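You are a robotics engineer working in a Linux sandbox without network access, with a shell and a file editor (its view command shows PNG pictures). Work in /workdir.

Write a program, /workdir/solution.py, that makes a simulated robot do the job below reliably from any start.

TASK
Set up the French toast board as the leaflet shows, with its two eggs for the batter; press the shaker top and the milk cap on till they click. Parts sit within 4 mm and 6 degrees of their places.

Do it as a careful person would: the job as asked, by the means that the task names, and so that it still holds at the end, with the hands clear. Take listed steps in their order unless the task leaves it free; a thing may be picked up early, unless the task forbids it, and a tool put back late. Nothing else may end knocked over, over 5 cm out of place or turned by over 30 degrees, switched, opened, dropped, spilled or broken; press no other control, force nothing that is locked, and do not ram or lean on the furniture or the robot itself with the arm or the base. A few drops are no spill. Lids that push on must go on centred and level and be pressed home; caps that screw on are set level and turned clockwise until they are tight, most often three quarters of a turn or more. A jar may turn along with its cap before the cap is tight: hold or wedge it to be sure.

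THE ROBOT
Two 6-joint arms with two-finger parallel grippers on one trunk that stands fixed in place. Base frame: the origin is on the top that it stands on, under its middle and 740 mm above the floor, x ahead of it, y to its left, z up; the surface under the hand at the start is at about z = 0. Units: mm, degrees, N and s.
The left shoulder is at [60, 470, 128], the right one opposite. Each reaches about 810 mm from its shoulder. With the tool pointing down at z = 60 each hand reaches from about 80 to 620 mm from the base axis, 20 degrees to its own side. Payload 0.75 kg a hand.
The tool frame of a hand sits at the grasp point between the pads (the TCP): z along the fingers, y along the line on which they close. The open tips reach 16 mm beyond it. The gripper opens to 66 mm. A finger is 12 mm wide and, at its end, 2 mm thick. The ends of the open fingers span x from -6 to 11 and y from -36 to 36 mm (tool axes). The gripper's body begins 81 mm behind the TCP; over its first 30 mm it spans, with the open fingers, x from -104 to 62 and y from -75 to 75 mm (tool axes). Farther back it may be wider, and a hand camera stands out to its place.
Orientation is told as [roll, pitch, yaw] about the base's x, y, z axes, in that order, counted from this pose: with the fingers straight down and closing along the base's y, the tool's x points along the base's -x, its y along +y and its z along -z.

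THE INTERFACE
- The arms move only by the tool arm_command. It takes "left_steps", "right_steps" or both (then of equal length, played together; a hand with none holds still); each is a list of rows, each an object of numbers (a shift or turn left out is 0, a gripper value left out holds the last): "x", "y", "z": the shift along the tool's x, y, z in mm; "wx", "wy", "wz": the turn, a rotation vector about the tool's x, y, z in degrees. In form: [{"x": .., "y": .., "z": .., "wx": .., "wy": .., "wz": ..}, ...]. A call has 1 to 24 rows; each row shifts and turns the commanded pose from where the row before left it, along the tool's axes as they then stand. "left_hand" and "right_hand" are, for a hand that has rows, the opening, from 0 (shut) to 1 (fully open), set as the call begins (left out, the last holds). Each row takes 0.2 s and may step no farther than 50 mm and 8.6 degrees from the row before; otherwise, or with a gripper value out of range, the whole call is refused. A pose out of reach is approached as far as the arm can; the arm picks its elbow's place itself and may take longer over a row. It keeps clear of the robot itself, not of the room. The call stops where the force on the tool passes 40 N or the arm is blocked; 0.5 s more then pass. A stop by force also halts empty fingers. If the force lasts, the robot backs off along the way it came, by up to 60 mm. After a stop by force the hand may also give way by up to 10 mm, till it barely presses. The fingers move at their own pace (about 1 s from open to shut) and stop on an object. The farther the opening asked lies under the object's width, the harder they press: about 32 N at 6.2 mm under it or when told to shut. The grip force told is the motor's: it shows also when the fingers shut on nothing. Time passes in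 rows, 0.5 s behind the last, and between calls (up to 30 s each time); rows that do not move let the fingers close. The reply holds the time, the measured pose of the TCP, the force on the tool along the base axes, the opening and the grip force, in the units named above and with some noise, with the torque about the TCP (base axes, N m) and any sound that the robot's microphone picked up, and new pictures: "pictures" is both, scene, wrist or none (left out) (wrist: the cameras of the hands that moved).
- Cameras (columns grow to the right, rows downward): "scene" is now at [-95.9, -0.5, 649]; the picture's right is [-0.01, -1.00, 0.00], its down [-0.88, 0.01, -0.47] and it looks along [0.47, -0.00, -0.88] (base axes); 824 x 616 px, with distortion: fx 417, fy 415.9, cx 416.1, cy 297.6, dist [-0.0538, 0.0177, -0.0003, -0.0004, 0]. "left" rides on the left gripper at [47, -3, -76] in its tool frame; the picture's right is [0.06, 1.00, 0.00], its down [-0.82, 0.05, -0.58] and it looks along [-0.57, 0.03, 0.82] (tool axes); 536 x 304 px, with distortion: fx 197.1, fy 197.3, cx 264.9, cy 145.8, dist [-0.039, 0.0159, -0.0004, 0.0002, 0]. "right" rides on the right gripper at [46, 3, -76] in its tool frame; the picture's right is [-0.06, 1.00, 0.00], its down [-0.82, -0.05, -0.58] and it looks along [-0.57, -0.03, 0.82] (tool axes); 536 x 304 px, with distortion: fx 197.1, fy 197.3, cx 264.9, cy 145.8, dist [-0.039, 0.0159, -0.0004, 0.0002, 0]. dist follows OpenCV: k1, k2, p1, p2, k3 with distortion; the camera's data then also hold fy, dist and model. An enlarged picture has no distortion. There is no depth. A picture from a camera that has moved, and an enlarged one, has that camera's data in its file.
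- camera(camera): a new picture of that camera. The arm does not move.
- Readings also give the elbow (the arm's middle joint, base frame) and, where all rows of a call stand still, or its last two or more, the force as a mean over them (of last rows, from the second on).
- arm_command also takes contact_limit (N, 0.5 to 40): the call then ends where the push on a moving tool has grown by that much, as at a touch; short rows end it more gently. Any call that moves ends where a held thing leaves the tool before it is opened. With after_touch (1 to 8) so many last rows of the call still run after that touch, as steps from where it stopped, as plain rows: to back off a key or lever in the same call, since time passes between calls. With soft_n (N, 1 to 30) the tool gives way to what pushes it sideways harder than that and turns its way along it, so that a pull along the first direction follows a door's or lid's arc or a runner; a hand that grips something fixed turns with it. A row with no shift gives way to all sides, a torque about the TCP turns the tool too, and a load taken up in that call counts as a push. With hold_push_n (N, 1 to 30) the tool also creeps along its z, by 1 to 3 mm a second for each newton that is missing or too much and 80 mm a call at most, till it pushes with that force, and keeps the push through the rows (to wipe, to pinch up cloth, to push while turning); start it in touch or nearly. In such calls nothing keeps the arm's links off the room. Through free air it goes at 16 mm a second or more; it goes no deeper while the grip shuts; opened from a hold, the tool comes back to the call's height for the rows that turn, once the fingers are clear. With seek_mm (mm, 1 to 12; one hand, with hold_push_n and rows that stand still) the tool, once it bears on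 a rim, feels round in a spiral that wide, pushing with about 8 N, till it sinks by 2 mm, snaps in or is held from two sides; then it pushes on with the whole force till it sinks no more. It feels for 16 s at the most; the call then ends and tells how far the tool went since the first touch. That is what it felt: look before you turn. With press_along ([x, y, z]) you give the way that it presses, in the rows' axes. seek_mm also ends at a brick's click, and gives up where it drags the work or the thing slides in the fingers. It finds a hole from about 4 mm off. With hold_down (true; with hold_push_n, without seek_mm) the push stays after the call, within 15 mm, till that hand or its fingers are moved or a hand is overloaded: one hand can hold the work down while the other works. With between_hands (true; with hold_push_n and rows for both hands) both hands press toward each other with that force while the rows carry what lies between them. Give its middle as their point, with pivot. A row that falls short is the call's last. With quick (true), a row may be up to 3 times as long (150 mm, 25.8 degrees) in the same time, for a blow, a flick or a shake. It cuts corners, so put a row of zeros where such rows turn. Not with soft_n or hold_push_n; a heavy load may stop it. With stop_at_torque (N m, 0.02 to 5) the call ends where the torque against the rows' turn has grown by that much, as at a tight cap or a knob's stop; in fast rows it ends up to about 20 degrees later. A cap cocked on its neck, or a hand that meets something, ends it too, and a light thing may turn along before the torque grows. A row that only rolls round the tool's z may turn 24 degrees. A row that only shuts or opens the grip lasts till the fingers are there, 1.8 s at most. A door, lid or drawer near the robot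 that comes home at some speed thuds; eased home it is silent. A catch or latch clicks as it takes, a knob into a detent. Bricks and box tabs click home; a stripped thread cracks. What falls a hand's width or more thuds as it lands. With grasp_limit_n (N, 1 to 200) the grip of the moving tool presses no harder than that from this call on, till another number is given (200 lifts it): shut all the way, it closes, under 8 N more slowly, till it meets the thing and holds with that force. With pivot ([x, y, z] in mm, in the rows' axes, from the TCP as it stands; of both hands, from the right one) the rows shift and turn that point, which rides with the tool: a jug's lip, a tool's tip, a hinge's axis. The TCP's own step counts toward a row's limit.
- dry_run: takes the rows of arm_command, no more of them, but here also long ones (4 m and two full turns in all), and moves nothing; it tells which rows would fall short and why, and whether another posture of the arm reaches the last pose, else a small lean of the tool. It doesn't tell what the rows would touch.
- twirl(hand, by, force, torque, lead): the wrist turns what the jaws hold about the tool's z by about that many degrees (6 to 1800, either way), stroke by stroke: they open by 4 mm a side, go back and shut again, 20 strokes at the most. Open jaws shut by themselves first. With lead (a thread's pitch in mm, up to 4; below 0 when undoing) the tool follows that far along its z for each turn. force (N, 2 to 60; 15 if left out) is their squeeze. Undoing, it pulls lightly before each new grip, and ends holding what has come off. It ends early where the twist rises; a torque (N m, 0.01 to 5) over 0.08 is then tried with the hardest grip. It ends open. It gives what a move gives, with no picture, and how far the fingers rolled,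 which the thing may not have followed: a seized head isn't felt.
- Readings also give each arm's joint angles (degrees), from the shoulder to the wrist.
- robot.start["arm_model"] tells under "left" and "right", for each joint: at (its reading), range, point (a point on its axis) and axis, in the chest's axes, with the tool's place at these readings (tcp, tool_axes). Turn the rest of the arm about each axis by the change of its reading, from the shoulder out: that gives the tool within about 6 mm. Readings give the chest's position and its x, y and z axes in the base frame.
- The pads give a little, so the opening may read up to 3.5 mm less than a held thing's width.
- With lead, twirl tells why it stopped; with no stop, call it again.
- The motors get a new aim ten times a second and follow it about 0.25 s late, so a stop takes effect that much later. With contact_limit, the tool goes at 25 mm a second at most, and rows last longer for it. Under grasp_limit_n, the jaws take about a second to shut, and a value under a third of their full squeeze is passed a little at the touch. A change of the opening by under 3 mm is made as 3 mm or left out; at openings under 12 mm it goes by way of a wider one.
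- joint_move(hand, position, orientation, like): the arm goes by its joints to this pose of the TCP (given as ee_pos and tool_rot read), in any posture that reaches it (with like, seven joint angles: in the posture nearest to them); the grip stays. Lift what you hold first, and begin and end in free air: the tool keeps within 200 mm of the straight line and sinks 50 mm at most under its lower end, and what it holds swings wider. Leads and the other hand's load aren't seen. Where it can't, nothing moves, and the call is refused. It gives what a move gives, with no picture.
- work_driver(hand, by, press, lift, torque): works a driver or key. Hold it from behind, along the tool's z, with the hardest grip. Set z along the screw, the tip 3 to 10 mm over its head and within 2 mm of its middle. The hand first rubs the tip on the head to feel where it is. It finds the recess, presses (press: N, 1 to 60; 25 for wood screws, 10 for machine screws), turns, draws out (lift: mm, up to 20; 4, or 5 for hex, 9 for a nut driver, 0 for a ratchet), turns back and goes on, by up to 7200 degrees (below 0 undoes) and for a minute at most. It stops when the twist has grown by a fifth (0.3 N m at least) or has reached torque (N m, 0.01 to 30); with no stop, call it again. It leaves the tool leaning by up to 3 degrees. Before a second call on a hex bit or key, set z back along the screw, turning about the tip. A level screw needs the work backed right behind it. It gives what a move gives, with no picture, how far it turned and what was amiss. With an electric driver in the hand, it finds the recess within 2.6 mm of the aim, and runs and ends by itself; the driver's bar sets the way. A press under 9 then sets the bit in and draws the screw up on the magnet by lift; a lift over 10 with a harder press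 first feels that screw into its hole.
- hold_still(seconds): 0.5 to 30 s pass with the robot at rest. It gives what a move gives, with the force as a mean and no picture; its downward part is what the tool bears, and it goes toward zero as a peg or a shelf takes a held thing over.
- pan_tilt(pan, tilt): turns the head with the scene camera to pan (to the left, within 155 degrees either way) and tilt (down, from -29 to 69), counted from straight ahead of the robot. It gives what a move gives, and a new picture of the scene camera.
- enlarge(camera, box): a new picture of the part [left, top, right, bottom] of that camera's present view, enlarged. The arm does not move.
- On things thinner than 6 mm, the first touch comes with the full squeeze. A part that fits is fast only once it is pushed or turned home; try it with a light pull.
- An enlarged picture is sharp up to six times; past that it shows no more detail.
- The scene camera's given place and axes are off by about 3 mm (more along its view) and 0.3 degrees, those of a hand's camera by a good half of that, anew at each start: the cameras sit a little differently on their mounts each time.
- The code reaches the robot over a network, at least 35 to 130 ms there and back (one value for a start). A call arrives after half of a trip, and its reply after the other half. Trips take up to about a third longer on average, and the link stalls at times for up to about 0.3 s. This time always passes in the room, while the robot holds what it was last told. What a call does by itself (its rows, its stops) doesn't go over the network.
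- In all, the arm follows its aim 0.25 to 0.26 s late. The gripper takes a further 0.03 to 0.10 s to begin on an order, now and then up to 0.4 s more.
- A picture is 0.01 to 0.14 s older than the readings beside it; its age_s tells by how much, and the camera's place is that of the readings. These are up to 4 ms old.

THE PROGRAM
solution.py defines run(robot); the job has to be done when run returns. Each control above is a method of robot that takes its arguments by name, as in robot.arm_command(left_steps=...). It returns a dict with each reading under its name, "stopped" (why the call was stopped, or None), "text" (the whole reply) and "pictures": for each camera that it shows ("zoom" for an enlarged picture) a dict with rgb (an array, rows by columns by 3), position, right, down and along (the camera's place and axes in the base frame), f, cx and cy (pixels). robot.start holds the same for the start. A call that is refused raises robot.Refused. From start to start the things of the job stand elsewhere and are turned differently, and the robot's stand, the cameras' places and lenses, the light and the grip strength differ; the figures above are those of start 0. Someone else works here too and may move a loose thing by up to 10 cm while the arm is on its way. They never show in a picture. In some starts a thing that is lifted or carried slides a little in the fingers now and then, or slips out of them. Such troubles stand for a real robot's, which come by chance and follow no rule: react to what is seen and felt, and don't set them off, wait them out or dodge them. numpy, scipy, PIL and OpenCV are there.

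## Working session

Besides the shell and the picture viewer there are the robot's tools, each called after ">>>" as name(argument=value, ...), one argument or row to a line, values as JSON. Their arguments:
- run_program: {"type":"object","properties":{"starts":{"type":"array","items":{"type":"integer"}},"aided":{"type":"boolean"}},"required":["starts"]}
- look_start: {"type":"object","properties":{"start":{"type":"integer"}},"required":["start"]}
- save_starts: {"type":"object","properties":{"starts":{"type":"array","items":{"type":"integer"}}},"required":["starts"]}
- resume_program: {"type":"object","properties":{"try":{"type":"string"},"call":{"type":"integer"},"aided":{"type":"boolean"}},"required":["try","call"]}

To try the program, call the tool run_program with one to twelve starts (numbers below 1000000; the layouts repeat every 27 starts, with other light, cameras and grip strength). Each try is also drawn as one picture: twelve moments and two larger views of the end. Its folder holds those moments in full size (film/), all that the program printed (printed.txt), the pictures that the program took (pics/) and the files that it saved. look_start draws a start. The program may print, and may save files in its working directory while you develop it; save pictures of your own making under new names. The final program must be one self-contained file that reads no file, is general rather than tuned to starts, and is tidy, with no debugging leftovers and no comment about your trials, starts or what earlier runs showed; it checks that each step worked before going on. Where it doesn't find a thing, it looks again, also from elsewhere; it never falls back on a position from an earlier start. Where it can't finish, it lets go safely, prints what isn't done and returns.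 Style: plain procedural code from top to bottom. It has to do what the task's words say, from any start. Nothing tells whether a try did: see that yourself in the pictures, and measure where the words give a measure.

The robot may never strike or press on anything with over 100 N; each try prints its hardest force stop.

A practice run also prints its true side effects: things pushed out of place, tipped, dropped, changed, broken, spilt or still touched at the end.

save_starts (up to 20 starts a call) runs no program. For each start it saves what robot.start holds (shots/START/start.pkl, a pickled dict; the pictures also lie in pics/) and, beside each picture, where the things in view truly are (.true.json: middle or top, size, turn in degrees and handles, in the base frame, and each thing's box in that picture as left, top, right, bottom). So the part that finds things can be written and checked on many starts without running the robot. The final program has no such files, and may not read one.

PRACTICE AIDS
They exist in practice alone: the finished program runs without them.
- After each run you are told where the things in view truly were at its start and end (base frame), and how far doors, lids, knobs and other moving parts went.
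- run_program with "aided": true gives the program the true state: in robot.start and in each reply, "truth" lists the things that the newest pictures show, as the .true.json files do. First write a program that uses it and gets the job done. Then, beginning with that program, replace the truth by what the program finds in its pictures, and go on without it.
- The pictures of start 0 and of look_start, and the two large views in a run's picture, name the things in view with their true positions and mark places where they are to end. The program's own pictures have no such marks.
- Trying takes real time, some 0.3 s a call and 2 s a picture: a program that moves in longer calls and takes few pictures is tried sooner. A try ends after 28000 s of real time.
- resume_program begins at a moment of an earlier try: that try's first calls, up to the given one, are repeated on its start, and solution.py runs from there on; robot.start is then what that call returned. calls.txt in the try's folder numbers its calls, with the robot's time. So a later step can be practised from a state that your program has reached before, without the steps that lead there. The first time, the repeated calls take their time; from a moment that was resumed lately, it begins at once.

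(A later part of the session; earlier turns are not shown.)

```bash
cd /workdir/dev; cat src/8_*.py
```

```text
def attempt(job, action, *arguments):
    """Carries the action out, and tells whether it went as planned."""
    try:
        action(job, *arguments)
    except (Setback, job.robot.Refused) as trouble:
        print(f"Setback: {trouble}")
        return False
    return True


def insist(job, action, *arguments):
    return any(attempt(job, action, *arguments) for _ in range(3))


# Looking with the hands

def look_at(job, arm, point, swivel, slant, distances, but=None):
    """The hand's view of this point from above, or None if the arm can't get there. It ends parked."""
    maps, cloud = obstacles(job), hand_wire(66)
    outward = np.degrees(np.arctan2(*(point - arm.shoulder)[1::-1]))
    attitude = turn([0, 0, outward + swivel]) @ turn([0, -slant, 0]) @ DOWN
    for distance in distances:
        above = way_in(arm, pose(point - distance * attitude @ unit(np.array([-0.3, 0, 1])), attitude), cloud, maps)
        if above is not None:
            view = hand_view(job, arm, but) if attempt(job, swing, arm, above) else None
            insist(job, park, arm)
            return view
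    return None


def look_at_board(job, arm):
    """Finds the arm's errors from views of the board in several postures."""
    for swivel, slant in ((0, 10), (45, 25), (-45, 25)):
        look_at(job, arm, apply(job.board.pose, [0, 0, BOARD_TOP]), swivel, slant, (150, 180, 210))


def measure(job, thing):
    """Finds where the thing has come to rest, from the scene camera and the hands' last views."""
    if thing.pose is None:
        return
    views = [close_view(job, thing, thing.pose), *thing.glimpses]
    fit = fit_thing(job, thing, thing.pose, views, 2.5, 2.5, 2.5, thing.kind.play)
    if fit.trust > 0.55:
        thing.pose, thing.lean, thing.glimpses = fit.pose, KNOWN_LEAN, []
    else:
        thing.pose, thing.lean = None, ANY_LEAN


def look_closer(job, thing):
    """Makes sure how a thing lies that may have fallen, with the nearer hand's camera."""
    middle = apply(thing.pose, thing.kind.middle)
    for arm in sorted(job.arms, key=lambda arm: np.linalg.norm(middle - arm.shoulder)):
        view = look_at(job, arm, middle, 0, 15, (60, 110), thing)
        if view:
            views = [view, close_view(job, thing, thing.pose)]
            fit = refine(job, thing, thing.pose, views, ANY_LEAN, False)
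            thing.pose, thing.lean = (fit.pose, KNOWN_LEAN) if fit.trust > 0.55 else (None, ANY_LEAN)
            return


def look_from_elsewhere(job):
    """Searches with the hands' cameras for the things that the scene camera doesn't show."""
    for arm in job.arms:
        for angle, reach in ((0, 240), (30, 300), (60, 340), (75, 280)):
            missing = [thing for thing in job.things if thing.pose is None]
            tool = pose(arm.shoulder) @ yawed(-arm.side * angle) @ pose([reach, 0, 140], DOWN)
            if missing and can_swing(arm, tool, hand_wire(66), obstacles(job), 25):
                view = attempt(job, swing, arm, tool) and hand_view(job, arm)
                insist(job, park, arm)
                for thing in missing if view else ():
                    search(job, thing, [view], False)


def spot(job, arm, thing, with_scene=False):
    """Makes sure where the resting thing is, with the hand's camera and if need be the scene camera too."""
    before, views = thing.pose, [hand_view(job, arm, thing)]
    if with_scene:
        views.append(close_view(job, thing, before))
    fit = fit_thing(job, thing, before, views, 3, 2.5 + with_scene, 0.5 + thing.lean / 3, 2)
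    shift = np.linalg.norm((fit.pose - before) @ [*thing.kind.mark, 1])
    if fit.trust > 0.55 and shift < 6 or fit.trust > 0.48 and shift < 2.5 and with_scene:
        thing.pose = fit.pose
    elif not with_scene:
        spot(job, arm, thing, True)
    else:
        thing.pose = fit.pose if fit.trust > 0.55 else None
        raise Setback(f"the {thing.name} is not where it was")


def reachable_goal(thing, plan):
    """The goal, spun no more than it takes for the arm to get there with the thing as it is now held."""
    for yaw in sorted(range(-45, 46, 3), key=abs) if thing.kind.spins else (0,):
        tool = plan.goal @ yawed(yaw) @ inverse(plan.arm.held)
        if all(within_limits(joints_for(plan.arm, raised(tool, height)), 3) for height in (0, plan.entry + 13)):
            return plan.goal @ yawed(yaw)
    raise Setback(f"the {thing.name} has slid so that its place is out of reach")


def check_hold(job, thing, plan):
    """Measures with both cameras how the thing sits in the fingers. An egg that has rolled
    there is to go in as it is, and is righted afterwards."""
    arm = plan.arm
    views = [hand_view(job, arm, thing)]
    guess = tool_pose(arm) @ arm.held
    views.append(close_view(job, thing, guess))
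    spin = thing.kind.play
    fit = fit_thing(job, thing, guess, views, 2.5, 3, 3, spin)
    if fit.share < 0.65:
        slid = fit_thing(job, thing, guess, views, 6, 9, 10, 3 * spin)
        slid = fit_thing(job, thing, slid.pose, views, 2.5, 3, 3, spin)
        if slid.share > fit.share + 0.12:
            fit = slid
    if fit.trust < 0.55:
        fit = max(fit, fit_thing(job, thing, guess, views[:1], 2.5, 3, 3, spin), key=lambda fit: fit.trust)
    if fit.trust < 0.42:
        raise Setback(f"the {thing.name} is not in the hand as it should be")
    before, arm.held = arm.held, inverse(tool_pose(arm)) @ fit.pose
    rolled = inverse(before) @ arm.held
    if thing.kind.form is EGG and tilt(rolled[:3, 2]) > 12:
        plan.goal = plan.goal @ motion(np.r_[0, 0, 0, turn_of(rolled)], thing.kind.middle)
    plan.goal = reachable_goal(thing, plan)


# Moving things

def height_over(arm, tool):
    return (tool_pose(arm) - tool)[2, 3]


def lower(job, arm, tool):
    """Feels the way straight down toward this pose till the hand bears; gives how far above it that is."""
    heights, sags, forces = [height_over(arm, tool)], [arm.sag], []
    while heights[-1] > -6:
        reply = follow(job, arm, [raised(tool, heights[-1] - depth) for depth in (1.5, 3)], 0.5)
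        heights.append(height_over(arm, tool))
        sags.append(arm.sag)
        forces.append(reply[f"{arm.name}_wrist_force"][2])
        patience = 2 if heights[-1] < 2 else 4
        stuck = len(heights) > patience and heights[-1 - patience] - heights[-1] < 0.5 * patience
        if stuck or forces[-1] > (np.median(forces[:3]) + 4.5 if heights[-1] < 2 else 16):
            arm.sag = sags[-1 - (patience if stuck else 1)]
            break
    follow(job, arm, [raised(tool, heights[-1])], 0)
    return heights[-1]


def pick(job, thing, plan):
    arm = plan.arm
    set_fingers(job, arm, plan.gap)
    swing(job, arm, plan.come)
    spot(job, arm, thing)
    glide(job, arm, raised(thing.pose @ plan.grip, 45))
    settle(job, arm, raised(thing.pose @ plan.grip, 42), 1.5)
    spot(job, arm, thing)
    glide(job, arm, raised(thing.pose @ plan.grip, 3), 4, contact_limit=14)
    spot(job, arm, thing)
    settle(job, arm, thing.pose @ plan.grip, 1)
    held = inverse(tool_pose(arm)) @ thing.pose
    if np.linalg.norm((held @ plan.grip)[:3, 3]) > 4:
        raise Setback(f"the fingers don't get to the {thing.name}")
    set_fingers(job, arm, 0, thing.kind.squeeze)
    if not max(plan.width - 5, 0.5) < arm.gap < plan.width + 1.5:
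        raise Setback(f"the fingers haven't closed on the {thing.name} alone")
    arm.held, arm.least_gap = held, arm.gap / 3
    plan.origin, thing.pose, thing.lean = thing.pose, None, ANY_LEAN


def tip_in(job, arm, seat):
    """Dips a corner of the square foot into its hole, draws it against the walls, and rights it."""
    def tool(shift, depth, lean):
        return tipped(job, seat, shift, depth, lean) @ inverse(arm.held)

    glide(job, arm, tool(-3, -8, 12), 10)
    for depth in (-4, 0, 3.2):
        settle(job, arm, tool(-3, depth, 12), 1)
    follow(job, arm, paced([tool(-3, 3.2, 12), tool(3, 3.2, 12)], 2)
           + between(tool(3, 3.2, 12), tool(3, 5, 0), eased(8)), 0)


def put(job, thing, plan):
    arm = plan.arm
    glide(job, arm, plan.across[0], 10)
    follow(job, arm, plan.across[1:])
    if in_place(plan.origin, plan.goal):
        lower(job, arm, plan.goal @ inverse(arm.held))
        return
    check_hold(job, thing, plan)
    for _ in range(3):
        glide(job, arm, raised(plan.goal, plan.entry + 13) @ inverse(arm.held), 10)
        settle(job, arm, raised(plan.goal, plan.entry + 11) @ inverse(arm.held), 2)
        check_hold(job, thing, plan)
        if plan.tips:
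            tip_in(job, arm, plan.goal)
        if lower(job, arm, plan.goal @ inverse(arm.held)) < plan.entry - 4:
            return
    raise Setback(f"the {thing.name} doesn't go in")


def put_back(job, plan):
    arm = plan.arm
    if arm.held is None:
        return
    nearest = min(range(len(plan.across)), key=lambda k: np.abs(plan.across[k] - tool_pose(arm)).max())
    glide(job, arm, plan.across[nearest], 10)
    follow(job, arm, plan.across[nearest::-1])
    glide(job, arm, raised(plan.origin, 20) @ inverse(arm.held), 8)
    lower(job, arm, plan.origin @ inverse(arm.held))


def let_go(job, thing, plan):
    arm = plan.arm
    thing.last = tool_pose(arm)
    if arm.held is not None:
        thing.pose, arm.held = tool_pose(arm) @ arm.held, None
    set_fingers(job, arm, plan.gap)


def withdraw(job, arm, thing):
    """Takes the empty hand out from among the things, looks back at this one, and parks."""
    tool, there = tool_pose(arm), [] if thing.pose is None else [body(thing)]
    way = way_out(arm, tool, hand_wire(arm.gap), obstacles(job, thing), there)
    for waypoint in way or [raised(tool, np.clip(260 - tool[2, 3], 0, 150))]:
        glide(job, arm, waypoint, 10)
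    thing.glimpses = [hand_view(job, arm, thing)]
    park(job, arm)


def move(job, thing):
    seat = seat_pose(thing)
    plan = plan_move(job, thing, thing.pose, seat)
    thing.twists += in_place(thing.pose, seat)
    if plan is None and in_place(thing.pose, seat):
        raise Setback(f"there is no way to turn the {thing.name} in its place")
    plan = plan or plan_relay(job, thing, seat)
    if plan is None:
        thing.pose = None
        raise Setback(f"there is no way to bring the {thing.name} to its place")
    clicks = job.clicks
    if attempt(job, pick, thing, plan) and attempt(job, put, thing, plan):
        let_go(job, thing, plan)
        thing.pose = raised(thing.pose, min((plan.goal - thing.pose)[2, 3] + 1, 0))
        thing.tried, thing.clicked = True, job.clicks > clicks
    else:
        thing.failures.append(plan.origin @ plan.grip)
        insist(job, put_back, plan)
        let_go(job, thing, plan)
    insist(job, withdraw, plan.arm, thing)
    measure(job, thing)


def push_home(job, lid, plan):
    """Pushes with shut fingers straight down on the lid, ever harder, till it clicks."""
    arm, clicks = plan.arm, job.clicks
    set_fingers(job, arm, 0, 20)
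    swing(job, arm, plan.come)
    glide(job, arm, raised(lid.pose @ plan.grip, 40))
    spot(job, arm, lid)
    tool = lid.pose @ plan.grip
    glide(job, arm, raised(tool, 12), 8)
    settle(job, arm, raised(tool, 10), 1.5)
    if lower(job, arm, tool) < -4:
        raise Setback(f"the fingers have missed the {lid.name}")
    rest = arm.sag
    rates = [true_tool(arm, arm.joints + nudge, arm.errors) - tool_pose(arm) for nudge in np.eye(6) / 100]
    give = -np.degrees(np.degrees(100 * np.array(rates)[:, 2, 3]) / STIFFNESS)
    try:
        for _ in range(24):
            arm.sag = arm.sag + 2.5 * give
            reply = follow(job, arm, [raised(tool, height_over(arm, tool))], 0.5)
            if job.clicks > clicks or reply[f"{arm.name}_wrist_force"][2] > 37 or height_over(arm, tool) < -12:
                break
    finally:
        arm.sag = rest
    follow(job, arm, [raised(tool, height_over(arm, tool) + 2)], 0)


def press(job, lid):
    plan = plan_press(job, lid)
    if plan is None:
        raise Setback(f"there is no way to press the {lid.name}")
    clicks = job.clicks
    attempt(job, push_home, lid, plan)
    lid.clicked = job.clicks > clicks
    insist(job, withdraw, plan.arm, lid)
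    measure(job, lid)


# The job

# The leaflet's steps: the part, what it sits on, its place there, and how deep it goes in
LEAFLET = [
    *(("tub", "board", (*at, HOLE_FLOOR), 14) for at in OVALS),
    *(("egg", "board", (*at, HOLE_FLOOR), 14) for at in EGG_HOLES),
    ("milk", "board", (*MILK_HOLE, HOLE_FLOOR), 14),
    ("cap", "milk", (0, 0, 101.3), 9),
    ("shaker", "board", (*SQUARE_HOLE, HOLE_FLOOR), 14),
    ("top", "shaker", (0, 0, 67), 12),
    ("vanilla", "board", (*VANILLA_HOLE, HOLE_FLOOR), 14),
    ("fork", "board", (*TUBE, BOARD_TOP), 42),
]


def make_thing(name, **more):
    """Lean is how far its tilt is in doubt, glimpses are views of it from the hand that left it."""
    return Record(name=name, kind=KINDS[name], pose=None, lean=KNOWN_LEAN, glimpses=[], last=None, tried=False, **more)


def make_job(robot):
    job = Record(robot=robot, level=np.eye(4), clicks=0, parts=[],
                 board=make_thing("board"), trays=[make_thing("tray"), make_thing("tray")],
                 arms=[make_arm("left", 1, [200, 560, 260]), make_arm("right", -1, [250, -480, 300])])
    for name, on, place, entry in LEAFLET:
        base = next(thing for thing in [job.board, *job.parts] if thing.name == on)
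        job.parts.append(make_thing(name, base=base, seat=pose(place), entry=entry, clicked=False,
                                    attempts=0, twists=0, failures=[]))
    job.things = [job.board, *job.trays, *job.parts]
    return job


def share_out(job):
    """Gives each of two like parts the nearer of their places."""
    for one, other in zip(job.parts, job.parts[1:]):
        if one.name == other.name and one.pose is not None and other.pose is not None:
            ways = np.sqrt([[np.linalg.norm((part.pose - seat_pose(owner))[:3, 3]) for owner in (one, other)]
                            for part in (one, other)])
            if ways[0, 1] + ways[1, 0] < ways[0, 0] + ways[1, 1]:
                one.pose, one.lean, other.pose, other.lean = other.pose, other.lean, one.pose, one.lean


def is_seated(part):
    """Whether the part is in its place. One that fits there at any turn is trued up a few times at most."""
    if part.pose is None or seat_pose(part) is None or not in_place(part.pose, seat_pose(part)):
        return False
    offset = inverse(seat_pose(part)) @ part.pose
    true = misturn(part.kind, heading(offset)) < 5 and np.linalg.norm(apply(offset, part.kind.middle)[:2]) < 3.7
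    return true or part.kind.spins and part.twists > 3


def is_done(job, part):
    return is_seated(part) and (part.clicked or part.base is job.board)


def work(job):
    """Takes the steps in their order, each till it is done; gives the parts that aren't."""
    while True:
        for part in job.parts:
            if part.pose is not None and part.lean == ANY_LEAN:
                look_closer(job, part)
        share_out(job)
        todo = [part for part in job.parts if not is_done(job, part)]
        if not todo or todo[0].attempts == 12:
            return todo
        part = todo[0]
        if part.pose is None or seat_pose(part) is None or job.board.pose is None:
            survey(job)
            look_from_elsewhere(job)
        else:
            attempt(job, press if is_seated(part) else move, part)
            survey(job)
        part.attempts += 1


def run(robot):
    job = make_job(robot)
    read(job, robot.start)
    for arm in job.arms:
        insist(job, park, arm)
    job.whole = robot.pan_tilt(pan=0, tilt=54)["pictures"]["scene"]
    survey(job)
    if job.board.pose is None:
        look_from_elsewhere(job)
    if job.board.pose is None:
        print("Nothing is done: the board was not found.")
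        return
    for arm in job.arms:
        look_at_board(job, arm)
    look_from_elsewhere(job)
    left = work(job)
    print("Not done: " + ", ".join(part.name for part in left) if left else "The board is set up.")
```

```bash
cd /workdir/dev; cat src/4_*.py src/5_*.py
```

```text
# The kinds of things, and the ways a hand can hold them

DOWN = np.diag([-1.0, 1.0, -1.0])

# Bounds on log(red / green), log(blue / green) and log(green), less those of the table
WOOD = [(-0.1, 0.3), (-0.55, 0.15), (-0.6, 0.4)]
COOL = [(-9, -0.1), (-9, 9), (-9, 9)]
SLATE = [(-0.48, -0.13), (0.12, 0.5), (-1.1, -0.05)]
GREEN = [(-9, -0.5), (-9, -0.1), (-9, 9)]
RED = [(0.6, 9), (-9, 9), (-9, 9)]
BLUE = [(-9, -0.55), (0.55, 9), (-9, 9)]
BROWN = [(0.2, 0.7), (-0.8, 0), (-1.6, -0.2)]
WHITE = [(-0.28, 0.02), (0.03, 0.36), (-0.45, 9)]
BLACK = [(-0.4, 0.2), (-0.1, 0.5), (-9, -0.6)]
STEEL = [(-0.3, 0.03), (0.04, 0.38), (-1.1, 0.9)]
TOPPLED = (25, 55, 90)


def grips_at(site, slants, below):
    """Tool poses that close along the site's y, with the fingertips this far along its z."""
    grips = []
    for slant, roll in product(slants, (0, 180)):
        angle = np.radians(abs(slant))
        pad = [2, 0, 16.5 - (below - 7 * np.sin(angle)) / np.cos(angle)]
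        grips.append(site @ pose(rotation=turn([0, slant, 0]) @ turn([0, 0, roll])) @ inverse(pose(pad)))
    return grips


def round_grips(height, below, slants=(0, 12, 22, 32, 42, 54)):
    return [grip for angle in range(0, 360, 15)
            for grip in grips_at(pose([0, 0, height], turn([0, 0, angle]) @ DOWN), slants, below)]


def side_grips(height, below, slants, step=15):
    """Grips from the side of an upright thing, leaning toward its head."""
    return [grip for angle in range(0, 360, step)
            for grip in grips_at(pose([0, 0, height], turn([0, 0, angle]) @ turn([0, 90, 0])), slants, below)]


def rim_grips():
    grips = []
    for k in (*range(7, 24, 2), *range(37, 54, 2)):
        across = unit(np.cross(TUB_RIM[k + 1] - TUB_RIM[k - 1], TUB_RIM[k] - TUB_FOOT[k]))
        down = unit(across * across[2] - [0, 0, 1])
        site = pose(TUB_RIM[k] + 12 * down, np.column_stack([np.cross(across, down), across, down]))
        grips += grips_at(site, (-45, -30, -15, 0, 15, 30, 45), 11)
    return grips


def axis(*heights):
    return box((-2, 2), (-2, 2), heights)


def kind(form, colours, period, holds=(), squeeze=200, spins=True, rests=((0, 0),), falls=(), belt=None, play=3):
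    """Colours are pairs of a colour and points that show it; the middle of the first is the mark.
    The thing looks the same after a turn by its period (0: any turn), and spins if it fits its place
    at any turn. Holds are pairs of a width and grips, the best first. Rests are pairs of a tilt and a
    height over the ground at which it is laid out, falls further tilts that it may have after a slip.
    The belt of a bottle runs round it through its labels. Play is how far it may spin in the fingers."""
    return Record(form=form, colours=colours, mark=colours[0][1].mean(0), period=period, holds=holds,
                  squeeze=squeeze, spins=spins, rests=rests, falls=falls, belt=belt, play=play if period else 0.01,
                  middle=np.array([0, 0, form.points[:, 2].max() / 2]))


def holds_for(sort, frame):
    """The holds for a thing with this pose. One that has fallen over is taken by its middle, wherever it is slim."""
    holds, points = [], apply(frame, sort.form.points)
    if sort.falls and tilt(frame[:3, 2]) > 20:
        lengthwise = np.degrees(np.arctan2(frame[1, 2], frame[0, 2]))
        for angle, below in product((0, 20, -20, 90, 45, -45), (10.5, 7)):
            site = pose(apply(frame, sort.middle), turn([0, 0, lengthwise + angle]) @ DOWN)
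            width = np.ptp(points @ site[:3, 1])
            if width < 58 and (angle == 0 or sort.form is EGG):
                holds.append((width, grips_at(inverse(frame) @ site, range(-60, 61, 10), below)))
    return [*holds, *sort.holds]


def tumbled(sort, frame, leans, step):
    """The pose, tilted about the thing's middle by each of these angles and toward all sides."""
    return [frame @ motion(np.r_[0, 0, 0, turn([0, 0, side]) @ [0, lean, 0]], sort.middle)
            for lean in leans for side in range(0, 360, step)]


def resting(sort, lean, yaw):
    """The pose, so tilted and turned, with the mark over the origin and the lowest point at z = 0."""
    frame = pose(rotation=turn([0, 0, yaw]) @ turn([0, lean, 0])) @ pose(-sort.mark)
    return raised(frame, -apply(frame, sort.form.points)[:, 2].min())


def along_tray(out):
    sides, ends = box((-104 - out, 104 + out), range(-135, 136, 45), (2,)), box(range(-80, 81, 40), (-154 - out, 154 + out), (2,))
    return np.vstack([sides, ends])


KINDS = {
    "board": kind(BOARD, [(WOOD, axis(30))], 360),
    "tray": kind(TRAY, [(SLATE, box((-85, 0, 85), range(-135, 136, 54), (4,))), (COOL, along_tray(-12)),
                        (WOOD, along_tray(14))], 180),
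    "tub": kind(TUB, [(GREEN, ring(50, 35, across=32)[::5])], 180, [(2, rim_grips())],
                spins=False, falls=(20,)),
    "vanilla": kind(VANILLA, [(RED, axis(80, 86))], 180, [(22, round_grips(82, 10))],
                    falls=TOPPLED, belt=lathe((17.1, 22.5), (17.1, 43))),
    "cap": kind(CAP, [(BLUE, ring(12, 8)[::10])], 0, [(41, round_grips(10, 8)), (41, round_grips(11, 2.3))]),
    "shaker": kind(SHAKER, [(BROWN, axis(62, 72, 78))], 90, [(34, round_grips(76, 6.5))],
                   spins=False, falls=TOPPLED),
    "milk": kind(MILK, [(WHITE, axis(75, 90, 105))], 180, [(35, round_grips(106, 12))],
                 falls=TOPPLED, belt=lathe((26, 27), (26, 53))),
    "egg": kind(EGG, [(WHITE, ring(8, 32)[::10])], 0, [(44, round_grips(26, 10.5))],
                squeeze=9, falls=(45, 90)),
    "fork": kind(FORK, [(BLACK, axis(9, 27, 45, 63, 81)), (WHITE, box((0,), (-1, 1), (105, 120, 128, 135)))], 180,
                 [(2.5, [grip for angle in (90, 270) for grip in grips_at(pose([0, 0, 166], turn([0, 0, angle]) @ DOWN),
                                                                          (0, 12, 22, 32, 42, 52), 12)]),
                  *((14.6, side_grips(56, below, (52, 45, 38, 28, 15))) for below in (8.5, 5.8)),
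                  *((14.6, side_grips(height, 5.8, (45, 30, 15, 0, -20, -40))) for height in (75, 50, 22)),
                  (5.8, side_grips(110, 5.5, (45, 30, 15, 0, -20, -40), 180))],
                 rests=((90, 6.7), (90, 0)), play=8),
    "top": kind(TOP, [(STEEL, ring(12, 14)[::10])], 0, [(39.4, round_grips(12, 8.5)), (39.4, round_grips(14, 4.5))]),
}


# The arms. Joints are waist, shoulder, elbow, forearm roll, wrist pitch and wrist roll.

LIMITS = np.array([[-170, 170], [-95, 66], [24, 165], [-165, 165], [12, 120], [-168, 168]])
DEAD_BAND = np.array([0.24, 0, 0.4, 0.08, 0.08, 0.22])
STIFFNESS = np.array([43, 265, 227, 10, 37, 10]) * 1000.0  # N mm per radian
# Spread of the joints' offsets, the arm's stand and the camera's mount, and its growth per look
ERROR_SPREAD = np.array([1.5, 0.8, 0.8, 3, 2, 2, 4, 4, 1, 0.1, 0.1, 0.4, 1.2, 1.2, 1.2, 0.2, 0.2, 0.2])
ERROR_DRIFT = np.array([0.05, 0.08, 0.08, 0.1, 0.1, 0.1, 0.4, 0.4, 0.4, *[0] * 9])
STAND = shape(blocks=[lathe((112, 0), (112, 24)), lathe((68, 0), (68, 165))])
UPPER_ARM = shape(blocks=[box((-22, 22), (-30, 30), (120, 320)), box((-22, 85), (-35, 35), (275, 325))])
FOREARM = shape(blocks=[box((-25, 25), (-30, 30), (0, 320))])


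def make_arm(name, side, park):
    return Record(name=name, side=side, shoulder=np.array([60, 470 * side, 128]), park=pose(park, DOWN),
                  errors=np.zeros(18), covariance=np.diag(ERROR_SPREAD ** 2), way=np.zeros(6),
                  sag=np.array([0, 0.25, -0.5, 0, 0, 0]), held=None)


def links(arm, joints):
    """The frames of upper arm, forearm and tool at these joint readings."""
    upper = pose(arm.shoulder, turn([0, 0, -arm.side * joints[0]]) @ turn([0, joints[1], 0]))
    fore = upper @ pose([59.55, 0, 300], turn([0, joints[2], 0]))
    wrist = turn([0, 0, -arm.side * joints[3]]) @ turn([0, joints[4], 0]) @ turn([0, 0, -arm.side * joints[5]])
    return upper, fore, fore @ pose([0, 0, 300], wrist) @ pose([0, 0, 199.7])


def solve(arm, tool, least_bend=0):
    """The joint readings at which the tool reads as this pose, or the nearest to it."""
    x, y, z = tool[:3, 3] - 199.7 * tool[:3, 2] - arm.shoulder
    bend = np.arccos(np.clip((x * x + y * y + z * z - 305.85 ** 2 - 300 ** 2) / (600 * 305.85), -1, 1))
    bend = max(bend, np.radians(least_bend))
    lean = np.arctan2(np.hypot(x, y), z) - np.arctan2(300 * np.sin(bend), 305.85 + 300 * np.cos(bend))
    waist, lean, bend = np.degrees([np.arctan2(y, x), lean, bend])
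    wrist = (turn([0, 0, waist]) @ turn([0, lean + bend, 0])).T @ tool[:3, :3]
    forearm, roll = np.degrees(np.arctan2([wrist[1, 2], wrist[2, 1]], [wrist[0, 2], -wrist[2, 0]]))
    return np.array([-arm.side * waist, lean - 11.23, bend + 11.23,
                     -arm.side * forearm, tilt(wrist[:, 2]), -arm.side * roll])


def true_tool(arm, joints, errors):
    return motion(errors[6:12], arm.shoulder) @ links(arm, joints + errors[:6])[2]


def tool_pose(arm):
    return true_tool(arm, arm.joints, arm.errors)


def joints_for(arm, tool):
    """The joint readings at which the tool truly has this pose."""
    return solve(arm, inverse(motion(arm.errors[6:12], arm.shoulder)) @ tool, 7) - arm.errors[:6]


def camera_correction(arm, errors):
    mount = motion(errors[12:], np.array([47, 0, -76]))
    return true_tool(arm, arm.joints, errors) @ mount @ inverse(links(arm, arm.joints)[2])


def arm_bodies(arm):
    upper, fore, _ = links(arm, arm.joints + arm.errors[:6])
    return [(STAND, pose(arm.shoulder * [1, 1, 0])), (UPPER_ARM, upper), (FOREARM, fore),
            (shape(blocks=fingers(arm.gap) + GRIPPER_BODY), tool_pose(arm))]


def read(job, reply):
    for arm in job.arms:
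        rotation = Rotation.from_euler("xyz", reply[f"{arm.name}_tool_rot"], degrees=True).as_matrix()
        arm.joints = solve(arm, pose(reply[f"{arm.name}_ee_pos"], rotation @ DOWN))
        arm.gap = reply[f"{arm.name}_finger_gap"]
    job.clicks += any(sound in str(reply.get("heard")) for sound in ("click", "snap"))
    return reply


def lead(arm, joints, way):
    """How far the command has to lead joints that move this way. The shoulder's load grows with the reach."""
    reach = np.hypot(*(apply(links(arm, joints)[1], [0, 0, 300]) - arm.shoulder)[:2])
    return arm.sag + DEAD_BAND * way + [0, reach * (1.35 * way[1] - 3) / 1000, 0, 0, 0, 0]


def aim_for(arm, joints, before):
    """The command that brings the joints here, allowing for their sag and friction."""
    arm.way = np.where(np.abs(joints - before) > 0.02, np.sign(joints - before), arm.way)
    return np.maximum(joints + lead(arm, joints, arm.way), LIMITS[:, 0] - 8)


def arrive(job, arm, aim, reply, gain=1):
    """Takes in the reply to a move, and this share of the miss as sag."""
    read(job, reply)
    stopped = "out of reach" if "out of reach" in reply["text"] else reply["stopped"]
    arm.aim = arm.joints + lead(arm, arm.joints, np.zeros(6)) if stopped else aim
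    if arm.held is not None and ("left the tool" in str(reply["stopped"]) or arm.gap < arm.least_gap):
        arm.held = None
        raise Setback(f"the {arm.name} hand has lost its hold")
    if stopped:
        raise Setback(f"the {arm.name} arm was stopped: {stopped}")
    arm.sag = arm.sag + gain * (aim - arm.joints - lead(arm, arm.joints, arm.way))
    return reply


def swing(job, arm, tool):
    """Goes to this pose by the joints, in legs so short that the robot takes no way of its own."""
    goal = joints_for(arm, tool)
    legs = int(np.abs(goal - arm.joints)[:5].max() / 60) + 1
    for joints in np.linspace(arm.joints, goal, legs + 1)[1:]:
        aim = aim_for(arm, joints, arm.joints)
        order = links(arm, aim)[2]
        angles = Rotation.from_matrix(order[:3, :3] @ DOWN).as_euler("xyz", degrees=True)
        reply = job.robot.joint_move(hand=arm.name, position=order[:3, 3].tolist(),
                                     orientation=angles.tolist(), like=np.insert(aim, 2, 0).tolist())
        arrive(job, arm, aim, reply)


def rows_through(arm, aims):
    """The rows that take the command through these joint angles."""
    tools, rows = [links(arm, aim)[2] for aim in (arm.aim, *aims)], []
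    for start, end in zip(tools, tools[1:]):
        rows.append(dict(zip(("x", "y", "z", "wx", "wy", "wz"), twist_of(inverse(start) @ end, np.zeros(3)).tolist())))
    return rows


def follow(job, arm, path, gain=1, **options):
    """Leads the tool through these true poses."""
    path = list(path)
    while path:
        aims, before = [arm.aim], arm.joints
        while path and len(aims) < 20:
            joints = joints_for(arm, path.pop(0))
            aim, before = aim_for(arm, joints, before), joints
            pieces = int(span(links(arm, aims[-1])[2], links(arm, aim)[2]) / 40) + 1
            aims += list(np.linspace(aims[-1], aim, pieces + 1)[1:])
        reply = job.robot.arm_command(**{f"{arm.name}_steps": rows_through(arm, aims[1:])}, **options)
        arrive(job, arm, aim, reply, gain)
    return reply


def in_reach(job, arm, tool):
    """Asks the robot whether the arm can swing to above this pose and go down to it."""
    above, *below = (joints_for(arm, raised(tool, height)) for height in (50, 25, -4))
    rows = rows_through(arm, [*np.linspace(arm.aim, above, 14)[1:], *below])
    return "fall short" not in job.robot.dry_run(**{f"{arm.name}_steps": rows})["text"]


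def glide(job, arm, tool, stride=18, **options):
    return follow(job, arm, paced([tool_pose(arm), tool], stride), **options)


def settle(job, arm, tool, tolerance):
    for _ in range(6):
        miss = twist_of(tool @ inverse(tool_pose(arm)), tool[:3, 3])
        if np.linalg.norm(miss[:3]) < tolerance and np.linalg.norm(miss[3:]) < 1:
            return
        follow(job, arm, between(tool_pose(arm), tool, (0.5, 1)), 0.6)


def park(job, arm):
    swing(job, arm, arm.park)


def set_fingers(job, arm, gap, squeeze=200):
    return read(job, job.robot.arm_command(**{f"{arm.name}_steps": [{}] * 7, f"{arm.name}_hand": gap / 66},
                                           grasp_limit_n=squeeze))
```

```bash
cd /workdir/dev; cat harness.py; cat sum.sh; cat testfork.py; cat final.py
```

```text
# ---- development harness ----
import sys as _sys, time as _time, pickle as _pickle
_sys.path.insert(0, '/workdir/dev')
np.set_printoptions(linewidth=220, suppress=True, precision=2)
_D = Record(out=None, job=None, n=0, t0=_time.time(), truth=[], pic=0)
def dbg(*a): print(f"[{_D.n}]", *a, file=_D.out, flush=True)
class _Log:
    def __init__(s, robot):
        s._r = robot; s.start = robot.start; s.Refused = robot.Refused; s._f = open('log.pkl', 'wb'); s._put('start', {}, robot.start)
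    def _put(s, name, kw, r):
        q = dict(r); q['pictures'] = {c: {k: v for k, v in p.items() if k != 'rgb'} for c, p in r.get('pictures', {}).items()}
        _pickle.dump((_D.n, name, kw, q), s._f); s._f.flush()
        if r.get('pictures'): _D.truth = r.get('truth', []); _D.pic += 1
        if r.get('stopped'): dbg('STOPPED', r['stopped'])
        for k in r:
            if 'sound' in k or 'heard' in k or 'click' in k: dbg('SOUND', r[k], 'F', r['left_wrist_force'], r['right_wrist_force'])
    def __getattr__(s, name):
        def call(**kw):
            _D.n += 1
            r = getattr(s._r, name)(**kw); s._put(name, kw, r); return r
        return call
_TN = {'board': 'station board', 'tub': 'dipping tub', 'vanilla': 'vanilla bottle', 'cap': 'milk bottle cap', 'shaker': 'square cinnamon shaker', 'milk': 'small milk bottle', 'egg': 'white egg', 'fork': 'beating fork', 'top': 'shaker top', 'tray': 'tray'}
_MID = {'board': 36, 'tub': 38.5, 'vanilla': 44.5, 'cap': 6.2, 'shaker': 39.5, 'milk': 55, 'egg': 28, 'fork': 88, 'top': 8.2, 'tray': 6}
def _truth(thing):
    c = apply(thing.pose, [0, 0, _MID[thing.name]]); ts = [t for t in _D.truth if _TN[thing.name] in t['name'] and 'centre' in t]
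    if not ts: return ''
    t = min(ts, key=lambda t: np.linalg.norm(c - t['centre']))
    return f"| e-t {(c - t['centre']).round(1)} yaw {t.get('yaw')} tilt {t.get('tilt')} z {t.get('foot_top_z')[0]}"
def _overlay(tag, views, bodies, others):
    ims = []
    for v in views:
        im = np.clip(v.image - 25, 0, 255).astype(np.uint8)
        P, n, _ = edge_points(v, bodies, others, 6)
        if len(P):
            uv = project(v, P); r, g = edge_offsets(v, uv, n, 2); ok = (np.abs(r) < 1.2) & (alignment(v.grain, uv, n) > 0.1)
            for (a, b), k in zip(uv, ok): cv2.circle(im, (int(a * 16), int(b * 16)), 14, (0, 255, 255) if k else (255, 0, 255), -1, cv2.LINE_AA, 4)
        ims.append(cv2.resize(im, (int(im.shape[1] * 400 / im.shape[0]), 400), interpolation=cv2.INTER_AREA if im.shape[0] > 400 else cv2.INTER_CUBIC))
    cv2.imwrite(f'o{_D.n:04d}_{tag}.jpg', np.hstack(ims)[..., ::-1], [1, 88])
def _wrap(name):
    def deco(f):
        g = globals()[name]; globals()[name] = lambda *a, **k: f(g, *a, **k)
    return deco
@_wrap('match')
def _(g, views, bodies, others, pivot, spread):
    f = _D.fit = g(views, bodies, others, pivot, spread)
    _overlay('cal' if spread.shape[1] > 6 else 'fit', views, [(s, getattr(f, 'change', np.eye(4)) @ T) for s, T in bodies], others)
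    f.twist = spread @ f.amounts if f.count else None
    return f
@_wrap('fit_thing')
def _(g, job, thing, guess, views, *a, **k):
    r = g(job, thing, guess, views, *a, **k); f = _D.fit; t = Record(name=thing.name, pose=r.pose)
    dbg('  fit', _sys._getframe(3 if _sys._getframe(2).f_code.co_name == 'refine' else 2).f_code.co_name, thing.name, len(views), f'share {r.share:.2f}/{f.outline:.2f} n {f.count} d', None if f.twist is None else f.twist.round(1), r.pose[:3, 3].round(1), f'yaw {heading(r.pose):.1f} tilt {tilt(r.pose[:3,2]):.1f}', _truth(t))
    return r
@_wrap('hand_view')
def _(g, job, arm, *a, **k):
    v = g(job, arm, *a, **k); f = _D.fit
    dbg('  cal', arm.name, f'share {f.share:.2f} n {f.count} d', None if f.twist is None else f.twist.round(1), 'off', arm.errors[:6].round(1))
    return v
@_wrap('likeness')
def _(g, job, thing, views):
    r = g(job, thing, views); _D.hm.append(f'{thing.name[:3]} {r:.2f}'); return r
@_wrap('in_reach')
def _(g, job, arm, tool):
    r = g(job, arm, tool)
    if not r: dbg('  unreachable', arm.name, tool[:3, 3].round(), joints_for(arm, tool).round())
    return r
@_wrap('survey')
def _(g, job):
    _D.hm = []; g(job); dbg('SURVEY', *_D.hm)
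    for p in job.parts:
        if p.tried and p.pose is not None and seat_pose(p) is not None and (p is _D.part or not is_seated(p)):
            dbg('SEAT', p.name, twist_of(inverse(seat_pose(p)) @ p.pose, np.zeros(3)).round(1), is_seated(p), p.clicked)
_D.part = None
@_wrap('plan_move')
def _(g, job, thing, origin, *a, **k):
    t = _time.time(); p = g(job, thing, origin, *a, **k); _D.part = thing
    if _sys._getframe(2).f_code.co_name == 'plan_relay' and (p is None or origin is not thing.pose): return p
    dbg('PLAN', thing.name, None if p is None else f"{p.arm.name} gap {p.gap} tilt {tilt(-(origin @ p.grip)[:3,2]):.0f} q {joints_for(p.arm, origin @ p.grip).round()} -> {joints_for(p.arm, p.goal @ p.grip).round()}", f'{_time.time()-t:.1f}s total {_time.time()-_D.t0:.0f}s pics {_D.pic}')
    _D.goal = None if p is None else p.goal
    return p
@_wrap('follow')
def _(g, job, arm, path, *a, **k):
    r = g(job, arm, path, *a, **k); T = tool_pose(arm)
    if arm.held is None: dbg('    go', len(path), 'miss', twist_of(T @ inverse(path[-1]), path[-1][:3, 3]).round(1), f'z {T[2,3]:.1f} F', np.array(r[arm.name + '_wrist_force']))
    else: dbg('    go', len(path), 'part-goal', twist_of(T @ arm.held @ inverse(_D.goal), _D.goal[:3, 3]).round(1), 'F', np.array(r[arm.name + '_wrist_force']), 'gap', arm.gap)
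    return r
@_wrap('lower')
def _(g, *a):
    h = g(*a); dbg('  LOWER', round(h, 1)); return h
@_wrap('set_fingers')
def _(g, job, arm, *a, **k):
    r = g(job, arm, *a, **k); dbg('  fingers', a, 'gap', arm.gap, 'force', r[arm.name + '_grasp_force']); return r
@_wrap('share_out')
def _(g, job):
    _pickle.dump(dict(n=_D.n, job={k: v for k, v in vars(job).items() if k not in ('robot', 'arms', 'things', 'parts', 'board', 'trays')},
        items=[{k: v for k, v in vars(x).items() if k not in ('kind', 'base', 'seat', 'entry')} for x in job.arms + job.things]), open(f'state{_D.n}.pkl', 'wb'))
    g(job)
def print(*a, _p=print, **k):
    _p(*a, **k)
    if 'file' not in k and _D.out: _p(f'[{_D.n}] PRINT', *a, file=_D.out, flush=True)
@_wrap('run')
def _(g, robot):
    _D.out = open('debug.txt', 'w')
    try:
        if robot.start['time'] > 0:
            path = open('/workdir/dev/resume.txt').read().strip(); st = _pickle.load(open(path, 'rb')); _D.n = st['n']
            job = make_job(_Log(robot)); vars(job).update(st['job'])
            for a, b in zip(job.arms + job.things, st['items']): vars(a).update(b)
            for t in job.things: t.attempts = min(getattr(t, 'attempts', 0), 1); t.last = (t.pose if t.last is None else t.last)
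            exec(open('/workdir/dev/resume_extra.txt').read())
            dbg('RESUMED', path, [p.name for p in work(job)])
        else: g(_Log(robot))
    finally: dbg('END', f'{_time.time()-_D.t0:.0f}s pics {_D.pic}')
#!/bin/bash
# sum.sh run [from] [to]
awk -F'[][]' -v a=${2:-0} -v b=${3:-99999} '$2>=a && $2<=b' /workdir/runs/$1/debug.txt | grep -E "PLAN|SEAT|LOWER|SOUND|PRINT|STOP|END" | sed 's/  */ /g; s/ total [0-9]*s pics [0-9]*//' | cut -c1-130 | grep -v "PLAN.*None" | uniq | head -n 60
import sys; a=sys.argv[1]; sys.argv=['x']
exec(open('/workdir/dev/testplan.py').read().split("if __name__")[0])
for s in eval(a):
    job=layout(s); t0=time.time(); line=[]; st=steps_of(job)
    for t,p in st[:-1]: t.pose=p
    t,p=st[-1]
    for rep in range(5):
        pl=plan_move(job,t,t.pose,p); tag=''
        if pl is None:
            if in_place(t.pose,p): line.append('NOTWIST'); break
            pl=plan_relay(job,t,p); tag='RELAY'
            if pl is None: line.append('NONE'); break
        k=[i for i,(w,g) in enumerate(t.kind.holds) if any(x is pl.grip for x in g)][0]
        t.pose=pl.goal; wrong=misturn(t.kind,heading(inverse(p)@pl.goal))
        line.append(f"{tag}{pl.arm.name[0]} hold{k} gap{pl.gap:.0f} off{wrong:.0f} elbow{joints_for(pl.arm,raised(pl.goal@pl.grip,55))[2]:.0f};")
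        if not tag and wrong<1: break
    print(s,round(heading(job.board.pose)),*line,round(time.time()-t0),flush=True)
import pickle, sys, numpy as np, glob
def load(run):
    f=open(f'/workdir/runs/{run}/log.pkl','rb'); L=[]
    while True:
        try: L.append(pickle.load(f))
        except EOFError: return L
SEATS={'dipping tub':([(-95,45),(95,45)],54,180),'white egg':([(-165,-68),(-100,-68)],44,0),'small milk':([(-22,-68)],71,180),'bottle cap':([(-22,-68)],123,0),
 'cinnamon':([(54,-68)],56,90),'shaker top':([(54,-68)],91,0),'vanilla':([(118,-68)],61,180),'fork':([(172.2,-68)],118,180)}
runs=[r.split('/')[-1] for a in sys.argv[1:] for r in sorted(glob.glob(f'/workdir/runs/{a}*'))]
for run in runs:
    L=load(run); T=[]
    for n,name,kw,r in L[::-1]:
        if r.get('pictures') and r.get('truth'):
            for t in r['truth']:
                if 'centre' in t and not any(u['name']==t['name'] and (np.linalg.norm(np.subtract(u['centre'],t['centre']))<30 or not ('tub' in t['name'] or 'white egg' in t['name'])) for u in T): T.append(t)
            if L[-1][0]-n>4: break
    b=[t for t in T if 'station' in t['name']][0]; a=np.radians(b['yaw']); R=np.array([[np.cos(a),-np.sin(a)],[np.sin(a),np.cos(a)]])
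    out=[]; wp=wy=wt=0
    for t in T:
        for k,(ss,z,per) in SEATS.items():
            if k in t['name']:
                p=(np.array(t['centre'][:2])-b['centre'][:2])@R
                e=min(np.linalg.norm([*(p-s),t['centre'][2]-z]) for s in ss); d=(t['yaw']-b['yaw']); y=min(d%per,-d%per) if per else 0; ti=t.get('tilt') or 0
                wp,wy,wt=max(wp,e),max(wy,y),max(wt,ti)
                if e>3 or y>4 or ti>3: out.append(f'{k} e{e:.1f} y{y:.0f} t{ti}')
    print(run,f'calls {L[-1][0]} worst {wp:.1f}mm yaw {wy:.0f} tilt {wt}',out)
```

```bash
cd /workdir; awk -F'[][]' '$2>=520 && $2<=580' runs/030_start122/debug.txt | sed 's/  */ /g' | cut -c1-150 | head -80
```

```text
[520] go 5 miss [ 0.5 0.5 0.3 -0. -0.2 -0.1] z 130.3 F [ 0. -0.1 0.9]
[521] go 2 miss [-0.3 0.2 -1. -0.2 0.1 -0.2] z 127.1 F [-0.3 0.7 1.4]
[522] go 2 miss [-0.1 -0.1 -1.1 -0. 0.2 0.1] z 123.0 F [0.4 0.7 0.5]
[523] go 2 miss [0.2 0.3 1. 0.3 0. 0.2] z 120.9 F [-0.4 0.5 0.9]
[524] go 2 miss [ 0.2 -0.1 0.4 0.2 0. 0.2] z 118.3 F [-0.1 0.5 2.3]
[525] go 2 miss [ 0.4 0.2 2.9 0. -0. 0.2] z 118.3 F [-1.3 -0.3 4.9]
[526] go 2 miss [ 0.6 0.3 2.9 0.1 -0.1 0.2] z 118.2 F [-1.3 0. 9. ]
[527] go 1 miss [-0. -0.3 0.2 -0.1 0. -0. ] z 118.4 F [0.8 1.9 0.5]
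[527] LOWER 0.1
[528] go 1 miss [-0.8 -0.1 0.1 0.1 0.4 -0.3] z 118.5 F [1.1 3. 1.4]
[529] go 1 miss [-0.1 -0.3 -0.4 0.1 0.3 -0.1] z 118.1 F [ 0.2 -0.2 6.9]
[530] go 1 miss [-0.2 -0.3 -0.2 0.1 0.3 -0.1] z 117.9 F [ 1.3 -0.9 11.5]
[531] go 1 miss [-0.2 -0.3 -0. 0.1 0.4 -0.1] z 117.9 F [ 2.4 1.4 13. ]
[532] go 1 miss [-0.7 0.2 -0.6 0.3 0.5 -0.5] z 117.3 F [ 1.8 0.7 15.5]
[533] go 1 miss [-0.9 0.1 -0.1 0.2 0.6 -0.6] z 117.2 F [ 2.1 0.4 17.5]
[534] go 1 miss [-1.5 -0.3 0.2 0.1 0.8 -0.6] z 117.4 F [ 4. 3.4 13.9]
[535] go 1 miss [-2.8 -0.5 0.1 0.2 0.9 -0.2] z 117.5 F [ 3.8 2.2 15.2]
[536] go 1 miss [-1. -0.1 -0.3 -0. 0.7 -0.3] z 117.2 F [-0.3 -3.6 20.8]
[537] go 1 miss [-1.3 -0.4 0.1 0.2 0.6 -0.4] z 117.3 F [ 4.5 4.2 20.6]
[538] go 1 miss [-1.2 -0.3 -0.1 0.3 0.6 -0.3] z 117.2 F [ 1.1 -3.7 25.4]
[539] go 1 miss [-1.3 -0.2 0. 0.3 0.6 -0.3] z 117.2 F [ 1.3 -4.4 29.2]
[540] go 1 miss [-1.3 -0.1 -0.1 0.3 0.6 -0.3] z 117.1 F [ 0.7 -4.8 32.6]
[541] go 1 miss [-1.4 -0.1 0. 0.3 0.6 -0.3] z 117.1 F [ 0.9 -3.5 31.5]
[542] go 1 miss [-1.4 -0. -0.1 0.3 0.6 -0.3] z 117.0 F [ 2.4 -4.6 36.6]
[543] STOPPED stopped in row 1 (right hand): the force on the tool passed its limit at 40 N (the readings are from after the stop); the commanded pose
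[543] PRINT Setback: the right arm was stopped: stopped in row 1 (right hand): the force on the tool passed its limit at 40 N (the readings are from a
[544] go 6 miss [12.2 -0.6 50.3 6.1 -5.2 0.1] z 215.7 F [-0.5 0.3 -1.9]
[545] go 6 miss [ 2.7 2.6 2.6 0.2 -0.4 0.1] z 188.0 F [-1.5 -3.3 -0.9]
[547] cal right share 0.89 n 656 d [0. 0.3 0.1 0. 0. 0. ] off [-0.3 -0.3 0.1 0.4 1.4 0.1]
[550] fit measure top 2 share 0.95/0.92 n 246 d [-0.9 -0.4 -0.3 0.1 -0. 0. ] [299.1 -67.8 83.3] yaw 12.7 tilt 0.1 | e-t [ 0.1 -1.8 -0.5] yaw 94.0 tilt
[553] SURVEY boa 0.82 tra 0.80 tra 0.89 tub 0.91 tub 0.91 egg 0.91 egg 0.92 mil 0.82 cap 0.93 sha 0.66 top 0.86 van 0.76 for 0.75 tra 0.80 tra 0.89
[553] SEAT top [ 0.1 1. 0.9 0.1 -0. -74.8] True False
[555] fingers (0, 20) gap 0.0 force 0.1
[558] go 2 miss [ 2. -0.5 -0.2 -0. -0.1 -0.3] z 157.5 F [-0.4 0.6 1.8]
[560] cal right share 0.88 n 624 d [-0.3 -0.2 -0.5 -0.1 0.1 -0. ] off [-0.3 -0.3 0.1 0.4 1.4 0.1]
[560] fit spot top 1 share 0.94/0.90 n 92 d [-0.2 -0.1 0.4 -0. 0. -0. ] [299. -67.9 83.7] yaw 12.6 tilt 0.1 | e-t [-0. -1.9 -0.1] yaw 94.0 tilt 0 z 84
[561] go 5 miss [-0.6 0.6 -0.4 0.2 0. -0.1] z 129.7 F [0.8 0.2 1.6]
[562] go 2 miss [-0.1 0.1 -0.8 -0.1 0.2 0. ] z 127.3 F [-1.1 0.4 0.2]
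[563] go 2 miss [ 0.7 -0.1 1. -0. -0.1 0.1] z 125.3 F [-0.3 0.3 1.3]
[564] go 2 miss [ 0. -0.4 0.7 0. -0.1 -0.1] z 123.0 F [0.3 0.3 1.9]
[565] go 2 miss [-0.6 0.6 -0.4 0.1 0.2 0.1] z 119.6 F [-0.5 -0.4 1.8]
[566] go 2 miss [-0.1 0.6 2. 0.1 0. 0.2] z 118.6 F [ 0.5 -0.4 3.8]
[567] go 2 miss [ 0.2 0.7 2.8 0.1 -0.1 0.2] z 118.4 F [-0.8 0.1 9.9]
[568] go 1 miss [ 0.1 0.2 0.3 -0. -0.3 -0.3] z 118.7 F [1.5 3. 2. ]
[568] LOWER 0.3
[569] go 1 miss [-0.4 0.1 0.1 0. -0. -0.3] z 118.8 F [ 0.8 -1.5 0.4]
[570] go 1 miss [-0.6 0.1 -0.1 0.4 0.7 -0.3] z 118.7 F [-1. -1. 1.6]
[571] go 1 miss [-0.5 0.4 -0.3 0.2 0.6 -0.4] z 118.4 F [ 0. -2.1 7.4]
[572] go 1 miss [-1.1 -0. -0. 0.5 0.4 -0.4] z 118.4 F [2.4 3.8 8.9]
[573] go 1 miss [-0.9 -0. -0.7 -0.1 0.6 -0.5] z 117.6 F [ 0. -1.6 12.1]
[574] go 1 miss [-2.4 -0.4 0.1 0.3 0.6 0. ] z 117.7 F [ 2.6 4.2 12.6]
[575] go 1 miss [-1.3 -0. -0.2 -0.2 0.7 -0.1] z 117.5 F [-0.2 -3.4 16.3]
[576] go 1 miss [-2.2 -0.1 0.2 0.3 0.6 -0.1] z 117.7 F [ 3.9 4.3 16.1]
[577] go 1 miss [-1.8 -0.2 -0.2 0.2 0.5 -0.6] z 117.5 F [ 3.3 -1.8 21.2]
[578] go 1 miss [-1.5 -0.1 -0.1 -0. 0.6 -0.6] z 117.4 F [ 0.4 -3.1 22.7]
[579] go 1 miss [-1.7 -0.2 0.1 0.4 0.5 -0.2] z 117.5 F [ 6. 2.2 25.1]
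[580] go 1 miss [-1.7 -0.2 -0.1 0.4 0.6 -0.2] z 117.4 F [ 2. -2.4 28.3]
```

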